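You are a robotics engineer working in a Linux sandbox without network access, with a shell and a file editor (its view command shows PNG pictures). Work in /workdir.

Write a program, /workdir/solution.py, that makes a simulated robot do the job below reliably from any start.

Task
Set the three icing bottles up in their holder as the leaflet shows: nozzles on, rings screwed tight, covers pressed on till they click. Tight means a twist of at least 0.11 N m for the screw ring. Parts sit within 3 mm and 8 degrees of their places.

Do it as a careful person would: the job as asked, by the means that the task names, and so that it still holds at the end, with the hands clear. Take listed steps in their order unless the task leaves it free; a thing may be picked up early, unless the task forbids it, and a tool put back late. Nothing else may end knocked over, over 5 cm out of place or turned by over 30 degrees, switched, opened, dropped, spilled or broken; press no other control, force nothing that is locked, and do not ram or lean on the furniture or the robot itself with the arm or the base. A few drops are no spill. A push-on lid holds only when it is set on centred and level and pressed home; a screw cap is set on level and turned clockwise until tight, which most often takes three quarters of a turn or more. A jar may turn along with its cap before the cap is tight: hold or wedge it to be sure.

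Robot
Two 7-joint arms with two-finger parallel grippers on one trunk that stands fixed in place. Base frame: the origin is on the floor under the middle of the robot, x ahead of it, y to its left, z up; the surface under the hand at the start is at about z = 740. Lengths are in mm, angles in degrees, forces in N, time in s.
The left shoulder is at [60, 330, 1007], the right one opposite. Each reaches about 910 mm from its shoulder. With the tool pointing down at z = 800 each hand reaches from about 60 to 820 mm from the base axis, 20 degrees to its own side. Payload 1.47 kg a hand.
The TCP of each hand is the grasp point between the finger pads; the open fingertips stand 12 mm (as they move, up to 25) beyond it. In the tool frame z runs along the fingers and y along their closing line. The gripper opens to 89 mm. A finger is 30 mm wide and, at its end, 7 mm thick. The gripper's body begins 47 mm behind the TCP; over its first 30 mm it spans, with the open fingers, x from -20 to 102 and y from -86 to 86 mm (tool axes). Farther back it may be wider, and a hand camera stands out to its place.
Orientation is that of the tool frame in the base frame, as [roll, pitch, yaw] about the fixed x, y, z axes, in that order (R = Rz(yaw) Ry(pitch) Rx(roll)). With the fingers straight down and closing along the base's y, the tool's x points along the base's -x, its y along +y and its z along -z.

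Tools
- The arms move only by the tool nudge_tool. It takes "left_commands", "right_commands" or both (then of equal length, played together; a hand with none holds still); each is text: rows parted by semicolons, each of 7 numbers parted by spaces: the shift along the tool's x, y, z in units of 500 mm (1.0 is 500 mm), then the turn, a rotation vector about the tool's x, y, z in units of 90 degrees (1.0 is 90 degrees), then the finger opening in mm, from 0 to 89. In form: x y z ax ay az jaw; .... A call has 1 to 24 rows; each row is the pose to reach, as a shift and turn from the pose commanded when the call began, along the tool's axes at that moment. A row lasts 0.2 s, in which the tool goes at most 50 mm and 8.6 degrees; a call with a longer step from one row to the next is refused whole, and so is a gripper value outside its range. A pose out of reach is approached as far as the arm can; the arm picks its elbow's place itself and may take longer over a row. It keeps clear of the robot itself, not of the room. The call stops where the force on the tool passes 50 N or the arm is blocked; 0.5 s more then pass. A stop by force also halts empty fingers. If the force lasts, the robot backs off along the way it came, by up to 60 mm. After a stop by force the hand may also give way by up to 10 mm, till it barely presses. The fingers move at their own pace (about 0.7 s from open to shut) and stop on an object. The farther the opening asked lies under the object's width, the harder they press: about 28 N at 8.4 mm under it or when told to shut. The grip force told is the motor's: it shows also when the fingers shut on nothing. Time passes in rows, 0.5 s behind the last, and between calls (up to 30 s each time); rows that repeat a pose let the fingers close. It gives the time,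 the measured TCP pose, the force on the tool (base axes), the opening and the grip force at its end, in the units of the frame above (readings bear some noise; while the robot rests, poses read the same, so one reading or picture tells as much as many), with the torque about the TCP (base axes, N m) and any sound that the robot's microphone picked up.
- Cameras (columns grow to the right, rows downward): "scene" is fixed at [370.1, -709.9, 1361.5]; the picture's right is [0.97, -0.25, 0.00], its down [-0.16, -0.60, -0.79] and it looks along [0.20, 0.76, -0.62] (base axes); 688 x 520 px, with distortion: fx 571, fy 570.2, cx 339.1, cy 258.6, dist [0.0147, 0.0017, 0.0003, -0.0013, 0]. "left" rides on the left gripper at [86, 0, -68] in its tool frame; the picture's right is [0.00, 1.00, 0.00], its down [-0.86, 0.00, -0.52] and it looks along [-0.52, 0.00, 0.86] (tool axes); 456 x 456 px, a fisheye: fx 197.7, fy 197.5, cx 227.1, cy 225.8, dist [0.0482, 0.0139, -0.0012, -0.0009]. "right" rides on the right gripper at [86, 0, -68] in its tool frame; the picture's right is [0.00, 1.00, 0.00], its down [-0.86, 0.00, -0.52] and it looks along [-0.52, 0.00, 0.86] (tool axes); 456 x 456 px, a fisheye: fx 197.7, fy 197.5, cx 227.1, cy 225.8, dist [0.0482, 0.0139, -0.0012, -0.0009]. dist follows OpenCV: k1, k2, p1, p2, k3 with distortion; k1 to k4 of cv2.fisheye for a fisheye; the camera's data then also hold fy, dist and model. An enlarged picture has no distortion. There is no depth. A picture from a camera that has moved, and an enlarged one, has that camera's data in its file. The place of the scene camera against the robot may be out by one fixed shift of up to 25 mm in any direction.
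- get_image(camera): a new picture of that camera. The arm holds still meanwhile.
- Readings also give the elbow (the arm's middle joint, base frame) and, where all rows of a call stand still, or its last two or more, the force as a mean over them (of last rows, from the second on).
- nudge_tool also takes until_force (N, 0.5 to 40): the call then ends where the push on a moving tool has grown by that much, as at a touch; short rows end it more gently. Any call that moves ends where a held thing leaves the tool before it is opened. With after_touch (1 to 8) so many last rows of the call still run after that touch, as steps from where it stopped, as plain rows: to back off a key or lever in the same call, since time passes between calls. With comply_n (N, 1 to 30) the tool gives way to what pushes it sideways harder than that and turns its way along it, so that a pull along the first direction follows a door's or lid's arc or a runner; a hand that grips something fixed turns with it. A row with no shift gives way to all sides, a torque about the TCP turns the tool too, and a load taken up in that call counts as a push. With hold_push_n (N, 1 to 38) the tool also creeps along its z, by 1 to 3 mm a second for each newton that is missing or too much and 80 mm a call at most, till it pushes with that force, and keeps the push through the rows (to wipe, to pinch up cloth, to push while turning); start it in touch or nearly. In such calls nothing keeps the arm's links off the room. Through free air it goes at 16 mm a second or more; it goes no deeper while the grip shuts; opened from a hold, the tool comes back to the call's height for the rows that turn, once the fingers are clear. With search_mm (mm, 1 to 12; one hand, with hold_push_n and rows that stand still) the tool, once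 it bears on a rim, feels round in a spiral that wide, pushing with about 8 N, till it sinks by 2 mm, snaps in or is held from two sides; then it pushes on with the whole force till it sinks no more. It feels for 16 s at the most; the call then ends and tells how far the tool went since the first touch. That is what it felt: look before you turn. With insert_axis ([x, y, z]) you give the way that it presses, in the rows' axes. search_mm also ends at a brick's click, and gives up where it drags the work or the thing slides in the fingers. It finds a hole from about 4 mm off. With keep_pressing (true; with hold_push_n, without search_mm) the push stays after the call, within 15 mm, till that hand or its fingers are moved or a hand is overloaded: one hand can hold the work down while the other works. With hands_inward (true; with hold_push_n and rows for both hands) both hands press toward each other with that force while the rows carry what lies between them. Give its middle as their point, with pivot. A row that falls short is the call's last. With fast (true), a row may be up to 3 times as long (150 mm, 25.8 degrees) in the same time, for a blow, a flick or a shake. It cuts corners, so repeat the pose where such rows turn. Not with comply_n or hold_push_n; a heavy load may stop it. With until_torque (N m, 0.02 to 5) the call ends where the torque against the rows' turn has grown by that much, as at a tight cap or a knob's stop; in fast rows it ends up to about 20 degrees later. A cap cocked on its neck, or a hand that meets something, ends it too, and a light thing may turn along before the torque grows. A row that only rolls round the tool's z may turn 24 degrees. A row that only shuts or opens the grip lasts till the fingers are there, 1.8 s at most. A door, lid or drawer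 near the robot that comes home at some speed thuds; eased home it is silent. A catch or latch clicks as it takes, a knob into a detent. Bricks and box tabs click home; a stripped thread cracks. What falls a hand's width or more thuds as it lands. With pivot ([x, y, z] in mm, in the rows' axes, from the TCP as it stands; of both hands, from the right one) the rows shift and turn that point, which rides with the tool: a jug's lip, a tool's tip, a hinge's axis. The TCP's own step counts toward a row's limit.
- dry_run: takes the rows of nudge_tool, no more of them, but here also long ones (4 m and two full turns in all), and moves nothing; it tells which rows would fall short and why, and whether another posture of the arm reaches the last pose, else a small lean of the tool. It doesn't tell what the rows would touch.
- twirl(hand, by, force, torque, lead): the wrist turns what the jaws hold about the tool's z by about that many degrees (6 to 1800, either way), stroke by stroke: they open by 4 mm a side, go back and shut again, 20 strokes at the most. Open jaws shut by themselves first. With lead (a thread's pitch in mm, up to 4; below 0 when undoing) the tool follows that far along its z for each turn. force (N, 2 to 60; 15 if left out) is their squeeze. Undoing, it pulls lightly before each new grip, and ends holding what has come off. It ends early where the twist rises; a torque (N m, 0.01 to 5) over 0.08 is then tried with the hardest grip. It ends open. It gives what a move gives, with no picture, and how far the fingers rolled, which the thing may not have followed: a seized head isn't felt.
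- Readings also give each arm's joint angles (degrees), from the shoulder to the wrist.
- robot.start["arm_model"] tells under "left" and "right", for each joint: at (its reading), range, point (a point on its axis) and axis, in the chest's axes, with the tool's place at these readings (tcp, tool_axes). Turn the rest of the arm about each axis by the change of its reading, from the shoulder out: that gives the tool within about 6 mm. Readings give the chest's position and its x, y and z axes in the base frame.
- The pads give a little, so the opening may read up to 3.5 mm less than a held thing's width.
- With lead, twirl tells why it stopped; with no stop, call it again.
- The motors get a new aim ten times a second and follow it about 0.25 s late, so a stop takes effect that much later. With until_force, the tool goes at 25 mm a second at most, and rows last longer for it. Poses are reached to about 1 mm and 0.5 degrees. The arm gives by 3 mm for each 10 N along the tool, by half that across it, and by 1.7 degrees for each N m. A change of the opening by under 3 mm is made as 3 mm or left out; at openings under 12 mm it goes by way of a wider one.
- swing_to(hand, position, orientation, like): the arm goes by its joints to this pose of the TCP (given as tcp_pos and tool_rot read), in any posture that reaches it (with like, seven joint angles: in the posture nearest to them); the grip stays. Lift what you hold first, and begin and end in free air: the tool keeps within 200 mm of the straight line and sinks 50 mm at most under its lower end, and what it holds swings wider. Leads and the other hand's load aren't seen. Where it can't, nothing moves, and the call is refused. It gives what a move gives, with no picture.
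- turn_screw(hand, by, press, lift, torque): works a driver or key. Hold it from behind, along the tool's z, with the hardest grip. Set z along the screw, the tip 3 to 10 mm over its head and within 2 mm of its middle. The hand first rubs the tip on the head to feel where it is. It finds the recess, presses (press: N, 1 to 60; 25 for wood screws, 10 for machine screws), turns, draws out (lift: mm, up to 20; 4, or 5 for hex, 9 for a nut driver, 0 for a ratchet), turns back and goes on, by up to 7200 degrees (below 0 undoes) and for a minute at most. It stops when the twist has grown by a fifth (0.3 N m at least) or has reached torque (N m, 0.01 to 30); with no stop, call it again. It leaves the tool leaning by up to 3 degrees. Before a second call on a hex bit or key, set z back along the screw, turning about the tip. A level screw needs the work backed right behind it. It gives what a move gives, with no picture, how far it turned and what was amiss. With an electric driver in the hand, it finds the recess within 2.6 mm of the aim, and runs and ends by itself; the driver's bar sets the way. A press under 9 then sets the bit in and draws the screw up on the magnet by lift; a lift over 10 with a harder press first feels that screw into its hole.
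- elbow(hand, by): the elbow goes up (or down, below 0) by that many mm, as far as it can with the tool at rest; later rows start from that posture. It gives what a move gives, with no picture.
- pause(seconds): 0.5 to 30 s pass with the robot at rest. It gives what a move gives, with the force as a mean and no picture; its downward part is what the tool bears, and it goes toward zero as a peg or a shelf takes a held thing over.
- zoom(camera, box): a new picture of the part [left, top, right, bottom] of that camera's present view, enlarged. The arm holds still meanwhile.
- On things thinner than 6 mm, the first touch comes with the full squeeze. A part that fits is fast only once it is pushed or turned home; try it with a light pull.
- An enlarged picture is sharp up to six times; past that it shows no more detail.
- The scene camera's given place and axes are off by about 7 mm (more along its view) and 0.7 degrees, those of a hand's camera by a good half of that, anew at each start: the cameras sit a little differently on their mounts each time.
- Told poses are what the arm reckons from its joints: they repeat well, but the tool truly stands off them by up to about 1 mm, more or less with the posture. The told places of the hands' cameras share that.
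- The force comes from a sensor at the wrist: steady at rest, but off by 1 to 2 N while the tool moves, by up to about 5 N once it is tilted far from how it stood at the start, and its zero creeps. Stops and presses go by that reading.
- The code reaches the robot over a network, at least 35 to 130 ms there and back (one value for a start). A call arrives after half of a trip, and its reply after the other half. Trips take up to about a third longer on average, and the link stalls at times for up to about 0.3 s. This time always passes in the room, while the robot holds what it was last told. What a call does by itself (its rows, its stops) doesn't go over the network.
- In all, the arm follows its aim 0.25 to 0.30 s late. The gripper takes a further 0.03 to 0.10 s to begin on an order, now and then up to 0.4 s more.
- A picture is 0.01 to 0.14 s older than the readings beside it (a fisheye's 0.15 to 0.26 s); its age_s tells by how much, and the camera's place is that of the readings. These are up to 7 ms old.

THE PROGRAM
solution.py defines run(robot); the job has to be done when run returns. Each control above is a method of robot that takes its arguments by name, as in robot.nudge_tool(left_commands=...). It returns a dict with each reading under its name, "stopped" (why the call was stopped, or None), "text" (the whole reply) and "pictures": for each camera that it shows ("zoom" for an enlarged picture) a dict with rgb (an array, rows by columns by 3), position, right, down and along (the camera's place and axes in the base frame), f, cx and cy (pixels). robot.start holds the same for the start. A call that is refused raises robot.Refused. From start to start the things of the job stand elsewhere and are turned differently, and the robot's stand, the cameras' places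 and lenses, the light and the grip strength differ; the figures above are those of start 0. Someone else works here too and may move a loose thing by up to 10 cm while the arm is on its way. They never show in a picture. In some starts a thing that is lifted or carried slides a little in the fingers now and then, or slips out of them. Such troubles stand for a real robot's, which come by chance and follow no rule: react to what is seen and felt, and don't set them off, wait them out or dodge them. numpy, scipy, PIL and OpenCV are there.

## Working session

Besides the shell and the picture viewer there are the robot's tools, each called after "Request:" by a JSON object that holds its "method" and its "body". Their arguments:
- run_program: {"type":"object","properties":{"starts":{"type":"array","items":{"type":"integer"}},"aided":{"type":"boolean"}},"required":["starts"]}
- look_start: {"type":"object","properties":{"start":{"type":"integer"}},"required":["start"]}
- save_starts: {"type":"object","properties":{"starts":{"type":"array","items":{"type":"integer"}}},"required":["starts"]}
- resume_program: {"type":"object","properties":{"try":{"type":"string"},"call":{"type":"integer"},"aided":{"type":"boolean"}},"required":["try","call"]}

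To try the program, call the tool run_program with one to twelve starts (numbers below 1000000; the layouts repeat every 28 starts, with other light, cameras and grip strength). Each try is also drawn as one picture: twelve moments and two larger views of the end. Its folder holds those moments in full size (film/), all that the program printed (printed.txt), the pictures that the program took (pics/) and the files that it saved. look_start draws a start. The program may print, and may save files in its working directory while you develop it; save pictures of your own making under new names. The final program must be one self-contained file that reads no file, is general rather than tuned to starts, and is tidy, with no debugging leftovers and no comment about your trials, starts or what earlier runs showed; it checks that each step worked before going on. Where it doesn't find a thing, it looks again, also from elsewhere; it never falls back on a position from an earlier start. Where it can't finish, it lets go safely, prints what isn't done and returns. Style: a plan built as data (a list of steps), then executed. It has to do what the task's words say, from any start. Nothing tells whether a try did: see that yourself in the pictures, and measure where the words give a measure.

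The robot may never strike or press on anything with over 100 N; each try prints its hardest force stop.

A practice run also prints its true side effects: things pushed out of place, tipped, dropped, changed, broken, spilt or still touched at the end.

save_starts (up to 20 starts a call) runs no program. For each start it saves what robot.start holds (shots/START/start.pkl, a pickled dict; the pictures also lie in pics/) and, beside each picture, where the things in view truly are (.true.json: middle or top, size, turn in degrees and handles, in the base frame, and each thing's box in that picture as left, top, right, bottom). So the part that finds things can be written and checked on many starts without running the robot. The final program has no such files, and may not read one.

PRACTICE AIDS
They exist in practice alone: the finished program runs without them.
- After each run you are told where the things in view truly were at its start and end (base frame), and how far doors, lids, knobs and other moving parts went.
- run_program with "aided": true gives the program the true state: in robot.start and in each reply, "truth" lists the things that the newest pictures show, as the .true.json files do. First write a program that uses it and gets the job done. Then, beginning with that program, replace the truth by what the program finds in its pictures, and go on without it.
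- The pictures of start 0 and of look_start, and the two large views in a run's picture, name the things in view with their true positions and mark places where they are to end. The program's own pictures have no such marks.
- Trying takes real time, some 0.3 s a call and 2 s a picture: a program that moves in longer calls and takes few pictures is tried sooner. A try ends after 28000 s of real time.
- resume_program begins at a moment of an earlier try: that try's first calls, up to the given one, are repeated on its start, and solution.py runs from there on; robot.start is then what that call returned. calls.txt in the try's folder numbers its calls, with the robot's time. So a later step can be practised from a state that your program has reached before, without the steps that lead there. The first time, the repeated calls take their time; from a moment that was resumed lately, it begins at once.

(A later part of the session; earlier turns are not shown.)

```bash
cd /workdir; grep -E "^==|TROUBLE|lower\(|twist|refit_held|sits|feel_in|TEXT|clicks|sweep|route|STOP|HEARD|END|refind" runs/017_start1/log.txt | cut -c1-330
```

```text
== screw(red ring) [call 140, t=0]
  -> sweep(red ring) left cost=6 lean=0 angle=320
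    -> refind(red ring) like=0.6 moved=[-1.2, 2.8, 0.0] err=[-1.2, 2.3, -0.1] ttilt=0
  -> twist() 0.014
  -> twist() 0.008
  -> twist() 0.003
  -> twist() 0.016
  -> twist() 0.107
  -> sweep(red ring) left cost=10 lean=0 angle=320
    -> refind(red ring) like=0.56 moved=[-0.7, 0.3, 0.0] err=[-0.9, 1.5, -0.8] ttilt=0
  -> twist() 0.139
  -> twist() 0.208
== mount(blue ring) [call 216, t=354]
  -> route(blue ring) right cost=6 lean=0 direct=True
      -> refind(red cover) like=0.7 moved=[0.6, 1.4, 0.0] err=[0.7, 1.5, -0.6] ttilt=96
      -> refind(blue ring) like=0.47 moved=[-0.3, 1.1, 0.0] err=[0.5, 1.3, -0.5] ttilt=0
      -> refind(green cover) like=0.72 moved=[-0.4, 1.7, 0.0] err=[-0.3, 1.4, -0.6] ttilt=96
      -> refind(blue ring) like=0.62 moved=[-0.9, -1.7, 0.0] err=[-0.4, -0.4, -0.5] ttilt=0
    -> refit_held() sup=0.55 moved=[0.4, -0.6, 0.1] tool=[-0.4, 0.6, -0.1] turn=[0.1, -0.2, 0.0] err=[0.1, 0.5, -0.5] ttilt=0
    -> refind(blue bottle) like=0.53 moved=[0.3, 0.8, 0.0] err=[0.6, 0.3, -0.1] ttilt=0
      #231 380.9 nudge r n=24 d=[-0.4, -0.5, 56.0] a=[0.2, -0.2, -0.0] j=0 {'until_force': 4} p= [648.1, -83.7, 859.1] [179.8, -0.3, 74.8] F= [0.4, 0.5, 0.0] T= [-0.06, 0.0, 0.01] w= 37.4 22.7 q= [12, 39, 15, 80, -11, 61, -46] STOP stopped in row 24 (right hand): the force on the tool changed by as much as was asked; the 
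    -> lower(52.0) gap 0.9
    -> sits(blue ring) True like=0.53 off=[-0.1, -0.7, 0.0] err=[0.6, -0.4, -0.5] ttilt=0
== screw(blue ring) [call 234, t=384]
  -> sweep(blue ring) right cost=5 lean=0 angle=310
    -> refind(blue ring) like=0.56 moved=[0.3, 0.4, 0.0] err=[0.8, 0.0, -0.5] ttilt=0
  -> twist() 0.013
  -> twist() 0.001
  -> twist() 0.001
  -> twist() 0.014
  -> twist() 0.033
  -> twist() 0.086
  -> sweep(blue ring) right cost=8 lean=0 angle=310
    -> refind(blue ring) like=0.58 moved=[0.4, 0.4, 0.0] err=[0.2, -0.6, -1.1] ttilt=0
  -> twist() 0.229
== mount(green ring) [call 311, t=503]
  -> route(green ring) right cost=14 lean=24 direct=True
      -> refind(green ring) like=0.45 moved=[-0.0, 1.9, 0.0] err=[0.3, 2.6, -0.5] ttilt=0
        TROUBLE in refind(green ring) the green ring is not where it was
      TROUBLE in reach(green ring) the green ring is not where it was
    TROUBLE in take(green ring) the green ring is not where it was
  TROUBLE in mount(green ring) the green ring is not where it was
== recover() [call 315, t=510]
== survey() [call 315, t=510]
  -> sits(red ring) True like=0.46 off=[0.7, -0.8, 0.0] err=[-0.5, -0.9, 0.0] ttilt=0
  -> sits(blue ring) True like=0.46 off=[-0.6, -0.1, 0.0] err=[0.5, -0.2, 0.0] ttilt=0
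  -> sits(grass nozzle) True like=0.6 off=[0.6, 0.9, -0.0] err=[-0.1, -0.2, 0.2] ttilt=0
== mount(green ring) [call 341, t=539]
  -> route(green ring) right cost=10 lean=12 direct=True
      -> refind(green ring) like=0.41 moved=[1.1, 1.6, 0.0] err=[0.5, 2.0, -0.5] ttilt=0
      -> refind(green ring) like=0.58 moved=[0.2, -1.7, 0.0] err=[0.8, 0.3, -0.5] ttilt=0
    -> refit_held() sup=0.54 moved=[-0.3, -0.9, -0.7] tool=[-0.9, 0.2, 0.5] turn=[0.1, -0.5, 0.0] err=[-0.3, 0.3, -1.0] ttilt=0
    -> refind(green bottle) like=0.61 moved=[1.0, 1.0, 0.0] err=[0.3, 0.9, 0.0] ttilt=0
      #356 572.0 nudge r n=24 d=[-12.1, -0.2, 54.7] a=[0.1, -0.1, 0.1] j=0 {'until_force': 4} p= [649.0, -168.8, 861.2] [179.8, -12.6, 60.5] F= [-0.1, -0.2, 0.1] T= [0.01, 0.04, 0.01] w= 37.4 23.3 q= [4, 28, 10, 101, 6, 43, -52] STOP stopped in row 24 (right hand): the force on the tool changed by as much as was asked; the 
    -> lower(52.0) gap -0.0
    -> sits(green ring) True like=0.5 off=[0.1, -0.5, -1.0] err=[-0.6, -0.6, -1.5] ttilt=0
== screw(green ring) [call 359, t=575]
  -> sweep(green ring) right cost=5 lean=0 angle=310
    -> refind(green ring) like=0.55 moved=[1.3, -0.1, 0.0] err=[0.8, -0.6, -1.5] ttilt=0
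  -> twist() 0.032
  -> twist() 0.030
  -> twist() 0.020
  -> twist() 0.029
  -> twist() 0.111
  -> sweep(green ring) right cost=7 lean=0 angle=310
    -> refind(green ring) like=0.6 moved=[-2.1, -1.2, 0.0] err=[-0.3, -0.9, -1.0] ttilt=0
  -> twist() 0.211
== mount(red cover) [call 420, t=670]
  -> route(red cover) right cost=11 lean=12 direct=True
      -> refind(red cover) like=0.71 moved=[0.9, -0.2, 0.0] err=[1.2, 0.3, -0.6] ttilt=96
      -> refind(green cover) like=0.74 moved=[0.8, -0.1, 0.0] err=[0.4, -0.2, -0.6] ttilt=96
      -> refind(red cover) like=0.63 moved=[-0.3, -0.6, 0.0] err=[0.9, -0.3, -0.6] ttilt=96
    -> refit_held() sup=0.48 moved=[1.0, -0.6, 0.8] tool=[-0.9, 0.0, 1.2] turn=[0.0, 0.3, -0.1] err=[1.8, -1.2, 0.3] ttilt=0
    -> refind(red ring) like=0.33 moved=[-3.5, 2.0, 0.0] err=[-3.9, 2.2, 0.0] ttilt=0
      #435 698.7 nudge r n=19 d=[43.6, -0.7, 4.0] a=[0.1, 0.1, -0.0] j=0 {'until_force': 4} p= [633.8, 8.7, 869.6] [178.4, 84.8, 148.1] F= [0.4, 0.4, 0.3] T= [-0.07, -0.07, 0.0] w= 33.2 22.0 q= [45, 50, 7, 90, -97, 84, -41] STOP stopped in row 18 (right hand): the force on the tool changed by as much as was asked; the 
    -> lower(39.0) gap 4.8
    feel_in() 
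      TEXT time: 715.9 | left_tcp_pos: [270.5, 539.8, 1010.3] | left_tool_rot: [179.8, -0.1, 44.9] | left_ft_force: [-0.6, 0.1, -0.2] | left_mean force: [-0.39, -0.09, -0.26] | left_wrist_torque: [-0.02, -0.07, 0.01] | left_grip_width: 34.6 | left_finger_force: 0.1 | left_joint angles: [-43.4, -36.0, -1.3, 141.7, -0.6, 74.2, 0.6
      #437 716.8 nudge r n=1 d=[8.6, -0.2, 0.7] a=[0.0, 0.0, 0.0] j=0  p= [638.5, 7.4, 862.1] [172.9, 85.3, 141.6] F= [-2.5, -1.1, 16.4] T= [-0.19, -0.14, -0.1] w= 33.2 22.8 q= [46, 52, 6, 88, -97, 84, -40]  HEARD snap
    -> clicks(22) True
== mount(blue cover) [call 444, t=723]
  -> route(blue cover) left cost=11 lean=12 direct=True
      -> refind(blue cover) like=0.72 moved=[0.6, -0.3, 0.0] err=[0.2, -0.6, -0.6] ttilt=97
      -> refind(blue cover) like=0.55 moved=[1.3, -1.1, 0.0] err=[1.4, -1.6, -0.6] ttilt=97
    -> refit_held() sup=0.50 moved=[0.2, 0.3, -0.8] tool=[0.8, -0.0, 0.3] turn=[-0.1, -0.4, 0.7] err=[0.8, 0.0, -2.7] ttilt=1
    -> refind(blue ring) like=0.33 moved=[2.7, 1.7, 0.0] err=[2.2, 1.5, 0.0] ttilt=0
    -> lower(39.0) gap -2.0
      #462 757.0 nudge l n=1 d=[5.2, 1.3, -1.0] a=[0.2, 0.3, 0.7] j=0  p= [637.6, -86.7, 863.4] [-145.9, 83.1, -131.1] F= [-4.8, 0.3, 17.3] T= [0.33, -0.16, 0.24] w= 33.6 22.9 q= [58, 51, -8, 88, -100, 66, -36]  HEARD snap
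    -> clicks(22) True
== mount(green cover) [call 470, t=764]
  -> route(green cover) right cost=16 lean=12 direct=True
      -> refind(green cover) like=0.72 moved=[-1.1, -0.8, 0.0] err=[-0.8, -1.0, -0.6] ttilt=96
      -> refind(green cover) like=0.67 moved=[0.4, 0.1, 0.0] err=[-0.4, -0.9, -0.6] ttilt=96
    -> refit_held() sup=0.51 moved=[1.1, 0.3, 0.1] tool=[-0.2, 0.6, 1.0] turn=[-0.0, 0.1, 0.1] err=[2.7, -0.1, -0.1] ttilt=1
    -> refind(green ring) like=0.49 moved=[0.6, 1.0, 0.0] err=[1.4, 0.1, 0.0] ttilt=0
      #487 799.1 nudge r n=18 d=[42.3, -0.1, 4.0] a=[-0.0, 0.0, 0.3] j=0 {'until_force': 4} p= [637.1, -166.0, 865.6] [-175.5, 84.4, 169.2] F= [0.0, 0.5, 0.8] T= [-0.04, -0.04, -0.02] w= 33.2 22.8 q= [30, 28, 0, 128, -129, 68, -19] STOP stopped in row 18 (right hand): the force on the tool changed by as much as was asked; the 
    -> lower(39.0) gap 0.5
      #489 800.8 nudge r n=1 d=[4.8, -0.4, -0.7] a=[-0.2, 0.6, -0.6] j=0  p= [638.4, -166.4, 863.7] [-177.8, 85.0, 167.0] F= [-2.3, -1.8, 18.6] T= [-0.11, -0.21, -0.03] w= 33.2 23.2 q= [30, 29, 0, 127, -130, 69, -19]  HEARD snap
    -> clicks(22) True
== inspect() [call 496, t=807]
    -> sits(red cover) True like=0.44 off=[0.9, -2.4, -0.0] err=[-0.2, -2.9, -0.0] ttilt=0
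    -> sits(blue cover) True like=0.52 off=[1.6, -1.6, -0.0] err=[-0.0, -1.1, -0.0] ttilt=0
    -> sits(green cover) True like=0.5 off=[1.9, -0.1, -0.0] err=[0.8, -0.6, -0.0] ttilt=0
== park() [call 521, t=834]
END calls=522 sim=838 real=1064
```

View /workdir/runs/017_start1/film.png

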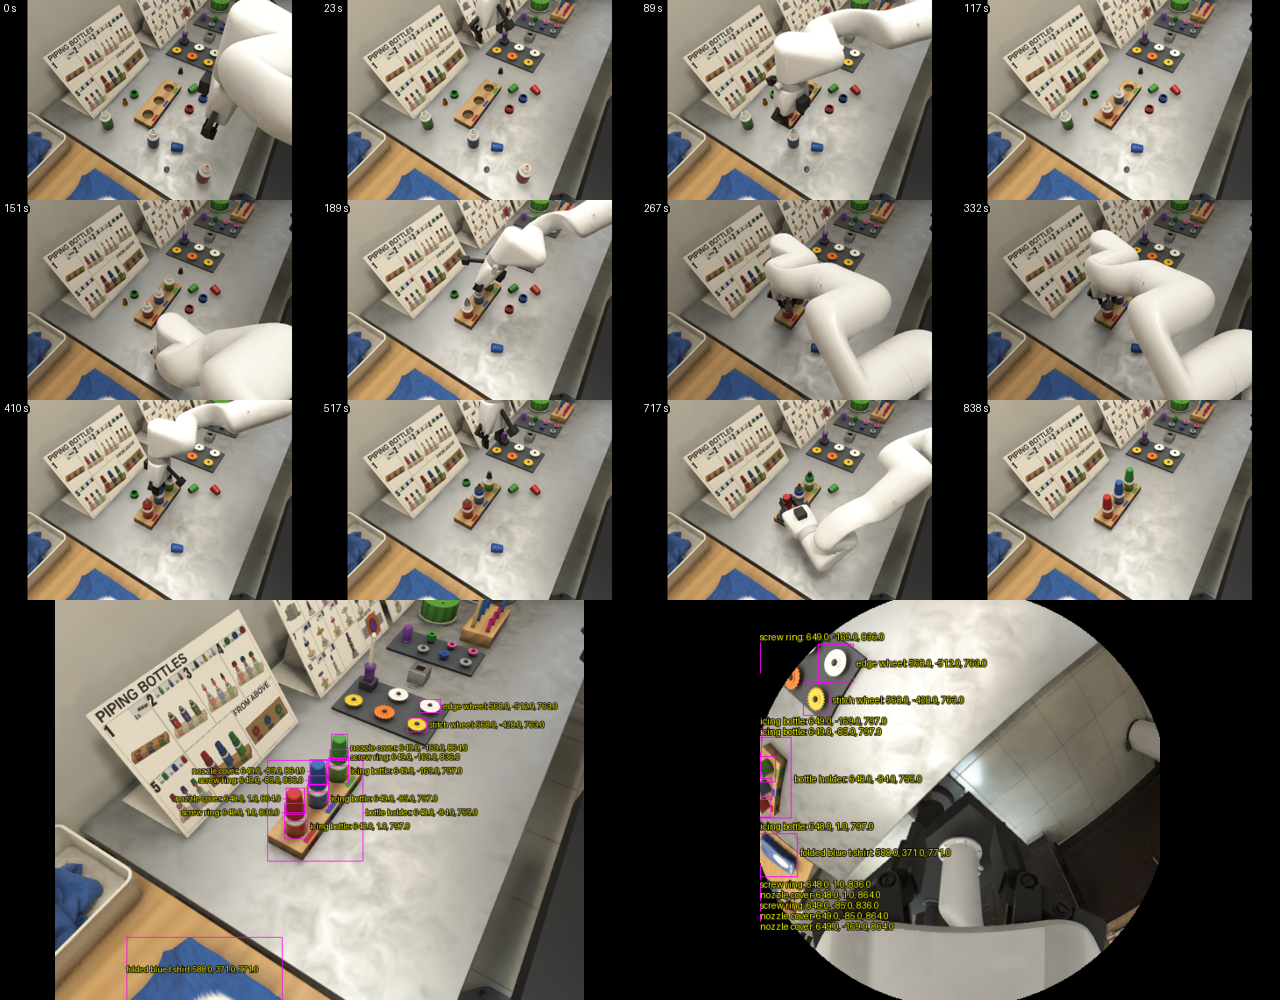

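```bash
cd /workdir && ls runs/017_start1/view* | sed 's/.*view//;s/.pkl//' | tr '\n' ' '; sed -n '/== mount(green ring) \[call 311/,/== recover/p' runs/017_start1/log.txt | cut -c1-260; sed -n '/== mount(red cover)/,/== mount(blue cover/p' runs/017_start1/log.txt | cut -c1-290; cat dev/sv.py
```

```text
0144 0191 0219 0221 0225 0229 0234 0237 0298 0313 0315 0318 0319 0321 0322 0324 0325 0327 0328 0331 0332 0334 0335 0337 0338 0340 0341 0344 0346 0350 0354 0359 0362 0409 0422 0424 0428 0433 0444 0447 0449 0453 0458 0470 0473 0475 0479 0485 0496 0498 0499 0501 0502 0504 0505 0507 0508 0511 0512 0514 0515 0517 0518 0520 0521 == mount(green ring) [call 311, t=503]
  -> route(green ring) right cost=14 lean=24 direct=True
  take(green ring) 
    reach(green ring) 
      #312 506.9 swing r to=[767.6, -69.5, 969.7] like=[16, 49, 0, 51, 19, 64, -50]  p= [767.5, -70.3, 969.7] [180.0, -24.1, 60.0] F= [0.1, 0.1, -0.2] T= [0.01, -0.02, 0.03] w= 34.6 0.0 q= [16, 49, -1, 51, 20, 64, -51]  
      #313 look r r=150 px=0.70 age=0.24
      -> refind(green ring) like=0.45 moved=[-0.0, 1.9, 0.0] err=[0.3, 2.6, -0.5] ttilt=0
      #314 509.5 nudge r n=5 d=[-66.0, -1.3, 153.3] a=[0.0, -0.1, -0.0] j=52  p= [767.9, -66.9, 803.5] [-180.0, -24.1, 60.2] F= [0.0, -0.3, -0.1] T= [0.06, -0.04, 0.04] w= 51.4 0.0 q= [16, 58, 2, 63, 22, 44, -58]  
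      #315 look r r=43 px=0.19 age=0.237
        TROUBLE in refind(green ring) the green ring is not where it was
      TROUBLE in reach(green ring) the green ring is not where it was
    TROUBLE in take(green ring) the green ring is not where it was
  TROUBLE in mount(green ring) the green ring is not where it was
== recover() [call 315, t=510]
== mount(red cover) [call 420, t=670]
  -> route(red cover) right cost=11 lean=12 direct=True
  take(red cover) 
    reach(red cover) 
      #421 675.4 swing r to=[464.7, -277.7, 968.1] like=[10, -19, 1, 139, -9, 51, 41]  p= [464.7, -277.7, 968.3] [179.9, -11.9, -25.6] F= [0.2, 0.4, -0.4] T= [-0.04, 0.02, 0.0] w= 34.3 0.1 q= [8, -19, 3, 138, -8, 51, 40]  
      #422 look r r=150 px=0.71 age=0.249
      -> refind(red cover) like=0.71 moved=[0.9, -0.2, 0.0] err=[1.2, 0.3, -0.6] ttilt=96
      -> refind(green cover) like=0.74 moved=[0.8, -0.1, 0.0] err=[0.4, -0.2, -0.6] ttilt=96
      #423 677.3 nudge r n=5 d=[-31.6, -0.4, 154.2] a=[0.1, 0.1, 0.0] j=47  p= [466.0, -277.9, 811.1] [-179.9, -12.0, -25.7] F= [0.0, 0.3, -0.3] T= [-0.04, -0.01, 0.0] w= 47.2 0.0 q= [4, 1, 4, 149, -18, 21, 50]  
      #424 look r r=47 px=0.21 age=0.248
      -> refind(red cover) like=0.63 moved=[-0.3, -0.6, 0.0] err=[0.9, -0.3, -0.6] ttilt=96
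      #425 678.3 nudge r n=1 d=[-0.4, 0.9, 0.1] a=[-0.1, -0.0, -0.0] j=47  p= [465.7, -278.1, 810.2] [-179.9, -12.0, -25.7] F= [-0.1, 0.2, -0.2] T= [-0.02, -0.03, 0.01] w= 47.2 0.0 q= [4, 1, 4, 149, -19, 21, 51]  
      #426 680.8 nudge r n=9 d=[-8.9, 0.7, 40.8] a=[-0.1, -0.0, -0.0] j=47 {'until_force': 6} p= [464.8, -278.4, 768.3] [-179.9, -12.0, -25.7] F= [0.2, 0.0, -0.3] T= [0.01, 0.02, 0.01] w= 47.2 0.0 q= [5, 8, 1, 149, -28, 14, 58]  
    -> reach(red cover) high by -0.1
    #427 682.5 nudge r n=1 d=[0.0, 0.0, 0.0] a=[0.0, 0.0, -0.0] j=0  p= [464.8, -278.5, 768.4] [-179.9, -12.0, -25.7] F= [0.3, 0.1, -0.4] T= [-0.02, 0.04, 0.0] w= 33.2 22.9 q= [5, 8, 1, 149, -28, 14, 58]  
    #428 look r r=47 px=0.23 age=0.249
  -> take(red cover) err=[0.8, -0.4, -1.6] ttilt=96 tilt=96.2 corr=[1.2, -1.1, 2.5]
  insert() 
    carry(39.0) 
      -> low_way(red cover) [787, 820, 843, 867, 890, 910, 914]
      #429 683.6 nudge r n=1 d=[3.8, -0.0, -18.1] a=[0.0, 0.0, -0.0] j=0  p= [464.2, -279.1, 787.0] [-179.9, -12.0, -25.7] F= [0.0, 0.2, -0.1] T= [-0.02, -0.02, 0.0] w= 33.2 23.1 q= [4, 5, 3, 150, -23, 17, 54]  
      #430 689.2 nudge r n=24 d=[41.7, -222.4, -96.1] a=[-51.8, -0.0, -118.4] j=0  p= [579.9, -87.3, 889.5] [143.0, 41.8, 82.7] F= [0.2, 0.3, -0.5] T= [-0.06, -0.01, -0.02] w= 33.2 22.6 q= [30, 28, 15, 104, -66, 72, -18]  
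      #431 692.5 nudge r n=12 d=[59.3, 86.7, -41.8] a=[-26.2, -24.5, -39.9] j=0  p= [635.5, 8.4, 914.1] [-178.6, 84.5, 151.6] F= [0.1, 0.2, -0.2] T= [-0.03, -0.02, 0.01] w= 33.2 22.4 q= [44, 44, 8, 92, -97, 83, -45]  
      -> arm_clear(red cover) True
      #432 693.3 nudge r n=1 d=[9.2, -0.2, 2.2] a=[0.3, 0.3, -0.1] j=0  p= [636.4, 7.1, 904.4] [-177.1, 83.8, 152.5] F= [0.2, 0.0, -0.3] T= [-0.03, -0.05, 0.03] w= 33.2 23.1 q= [44, 45, 8, 92, -96, 83, -45]  
    #433 look r r=70 px=0.33 age=0.256
    -> refit_held() sup=0.48 moved=[1.0, -0.6, 0.8] tool=[-0.9, 0.0, 1.2] turn=[0.0, 0.3, -0.1] err=[1.8, -1.2, 0.3] ttilt=0
    -> refind(red ring) like=0.33 moved=[-3.5, 2.0, 0.0] err=[-3.9, 2.2, 0.0] ttilt=0
      #434 694.4 nudge r n=1 d=[0.9, 0.1, -4.3] a=[-0.0, -0.6, 0.2] j=0  p= [633.2, 10.0, 904.7] [-179.0, 84.5, 150.7] F= [0.5, 0.2, -0.3] T= [-0.04, -0.03, -0.01] w= 33.2 22.6 q= [45, 45, 8, 91, -97, 84, -44]  
      #435 698.7 nudge r n=19 d=[43.6, -0.7, 4.0] a=[0.1, 0.1, -0.0] j=0 {'until_force': 4} p= [633.8, 8.7, 869.6] [178.4, 84.8, 148.1] F= [0.4, 0.4, 0.3] T= [-0.07, -0.07, 0.0] w= 33.2 22.0 q= [45, 50, 7, 90, -97, 84, -41] STOP stopped in row 18 (right hand): the force on the tool changed
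    -> lower(39.0) gap 4.8
    feel_in() 
      #436 715.9 nudge r n=2 d=[-0.0, -0.0, -0.0] a=[0.0, -0.0, -0.0] j=0 {'hold_push_n': 8, 'search_mm': 4} p= [637.9, 7.4, 864.1] [175.7, 84.8, 144.6] F= [-0.7, -0.6, 7.7] T= [-0.06, -0.07, 0.02] w= 33.2 22.6 q= [46, 51, 6, 88, -97, 84, -41]  
      TEXT time: 715.9 | left_tcp_pos: [270.5, 539.8, 1010.3] | left_tool_rot: [179.8, -0.1, 44.9] | left_ft_force: [-0.6, 0.1, -0.2] | left_mean force: [-0.39, -0.09, -0.26] | left_wrist_torque: [-0.02, -0.07, 0.01] | left_grip_width: 34.6 | left_finger_force: 0.1 | left_joint angles: [-4
      #437 716.8 nudge r n=1 d=[8.6, -0.2, 0.7] a=[0.0, 0.0, 0.0] j=0  p= [638.5, 7.4, 862.1] [172.9, 85.3, 141.6] F= [-2.5, -1.1, 16.4] T= [-0.19, -0.14, -0.1] w= 33.2 22.8 q= [46, 52, 6, 88, -97, 84, -40]  HEARD snap
      #438 717.7 nudge r n=1 d=[3.3, -0.7, -0.5] a=[-0.2, 0.5, -0.2] j=0  p= [638.5, 7.3, 862.1] [173.9, 85.0, 142.7] F= [-1.2, -1.0, 18.9] T= [-0.28, -0.27, -0.12] w= 33.2 22.4 q= [46, 52, 6, 88, -97, 84, -41]  
      #439 718.5 nudge r n=1 d=[1.8, -0.5, -0.5] a=[-0.1, 0.2, -0.2] j=0  p= [638.5, 7.4, 859.9] [174.8, 85.0, 143.6] F= [-1.4, -0.8, 19.3] T= [-0.24, -0.16, -0.07] w= 33.2 22.7 q= [46, 52, 6, 88, -97, 84, -41]  
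    -> clicks(22) True
    release() 
      #440 719.4 nudge r n=1 d=[-12.1, -0.1, -1.2] a=[-0.0, -0.0, 0.0] j=0  p= [636.7, 6.9, 860.1] [178.1, 84.2, 147.2] F= [3.2, 1.0, 3.1] T= [-0.04, -0.29, 0.0] w= 33.2 23.0 q= [46, 51, 6, 89, -96, 83, -41]  
      #441 720.3 nudge r n=1 d=[-2.2, 1.6, 1.3] a=[0.3, -0.8, 0.3] j=0  p= [636.9, 7.4, 860.0] [179.0, 84.4, 147.8] F= [-0.2, 0.3, 1.7] T= [0.03, -0.02, 0.0] w= 33.2 22.7 q= [46, 51, 6, 88, -96, 84, -41]  
      #442 721.3 nudge r n=1 d=[-0.0, 0.0, 0.0] a=[0.0, 0.0, -0.0] j=47  p= [636.8, 7.3, 859.1] [179.3, 84.4, 148.1] F= [0.2, 0.1, -0.1] T= [-0.03, -0.03, 0.01] w= 47.2 0.0 q= [46, 51, 6, 88, -96, 84, -41]  
      #443 723.0 nudge r n=5 d=[-188.1, 0.2, -18.4] a=[-0.0, 0.0, 0.0] j=47  p= [636.2, 8.3, 1048.2] [179.8, 84.3, 148.6] F= [0.4, -0.1, -0.6] T= [-0.07, -0.08, 0.01] w= 47.2 0.0 q= [45, 32, 7, 91, -92, 82, -58]  
    #444 look r r=67 px=0.30 age=0.228
== mount(blue cover) [call 444, t=723]
"""sv.py run cols scale n n n -> /tmp/m.png with the believed outlines"""
import sys; sys.path.insert(0,'/workdir/dev')
from vt import *
ims=[]
for n in sys.argv[4:]:
    v,job,d=lview(sys.argv[1],int(n.rstrip('r'))); im=overlay(v,[] if n.endswith('r') else job.planner.standing(),float(sys.argv[3]))
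    cv2.putText(im,n,(5,20),0,.7,(255,255,0),2); ims.append(im)
sheet(ims,int(sys.argv[2]))
```

```bash
cd /workdir && python3 dev/sv.py 017_start1 3 1.2 313 315 433 458 485 444
```

```text
(no output)
```

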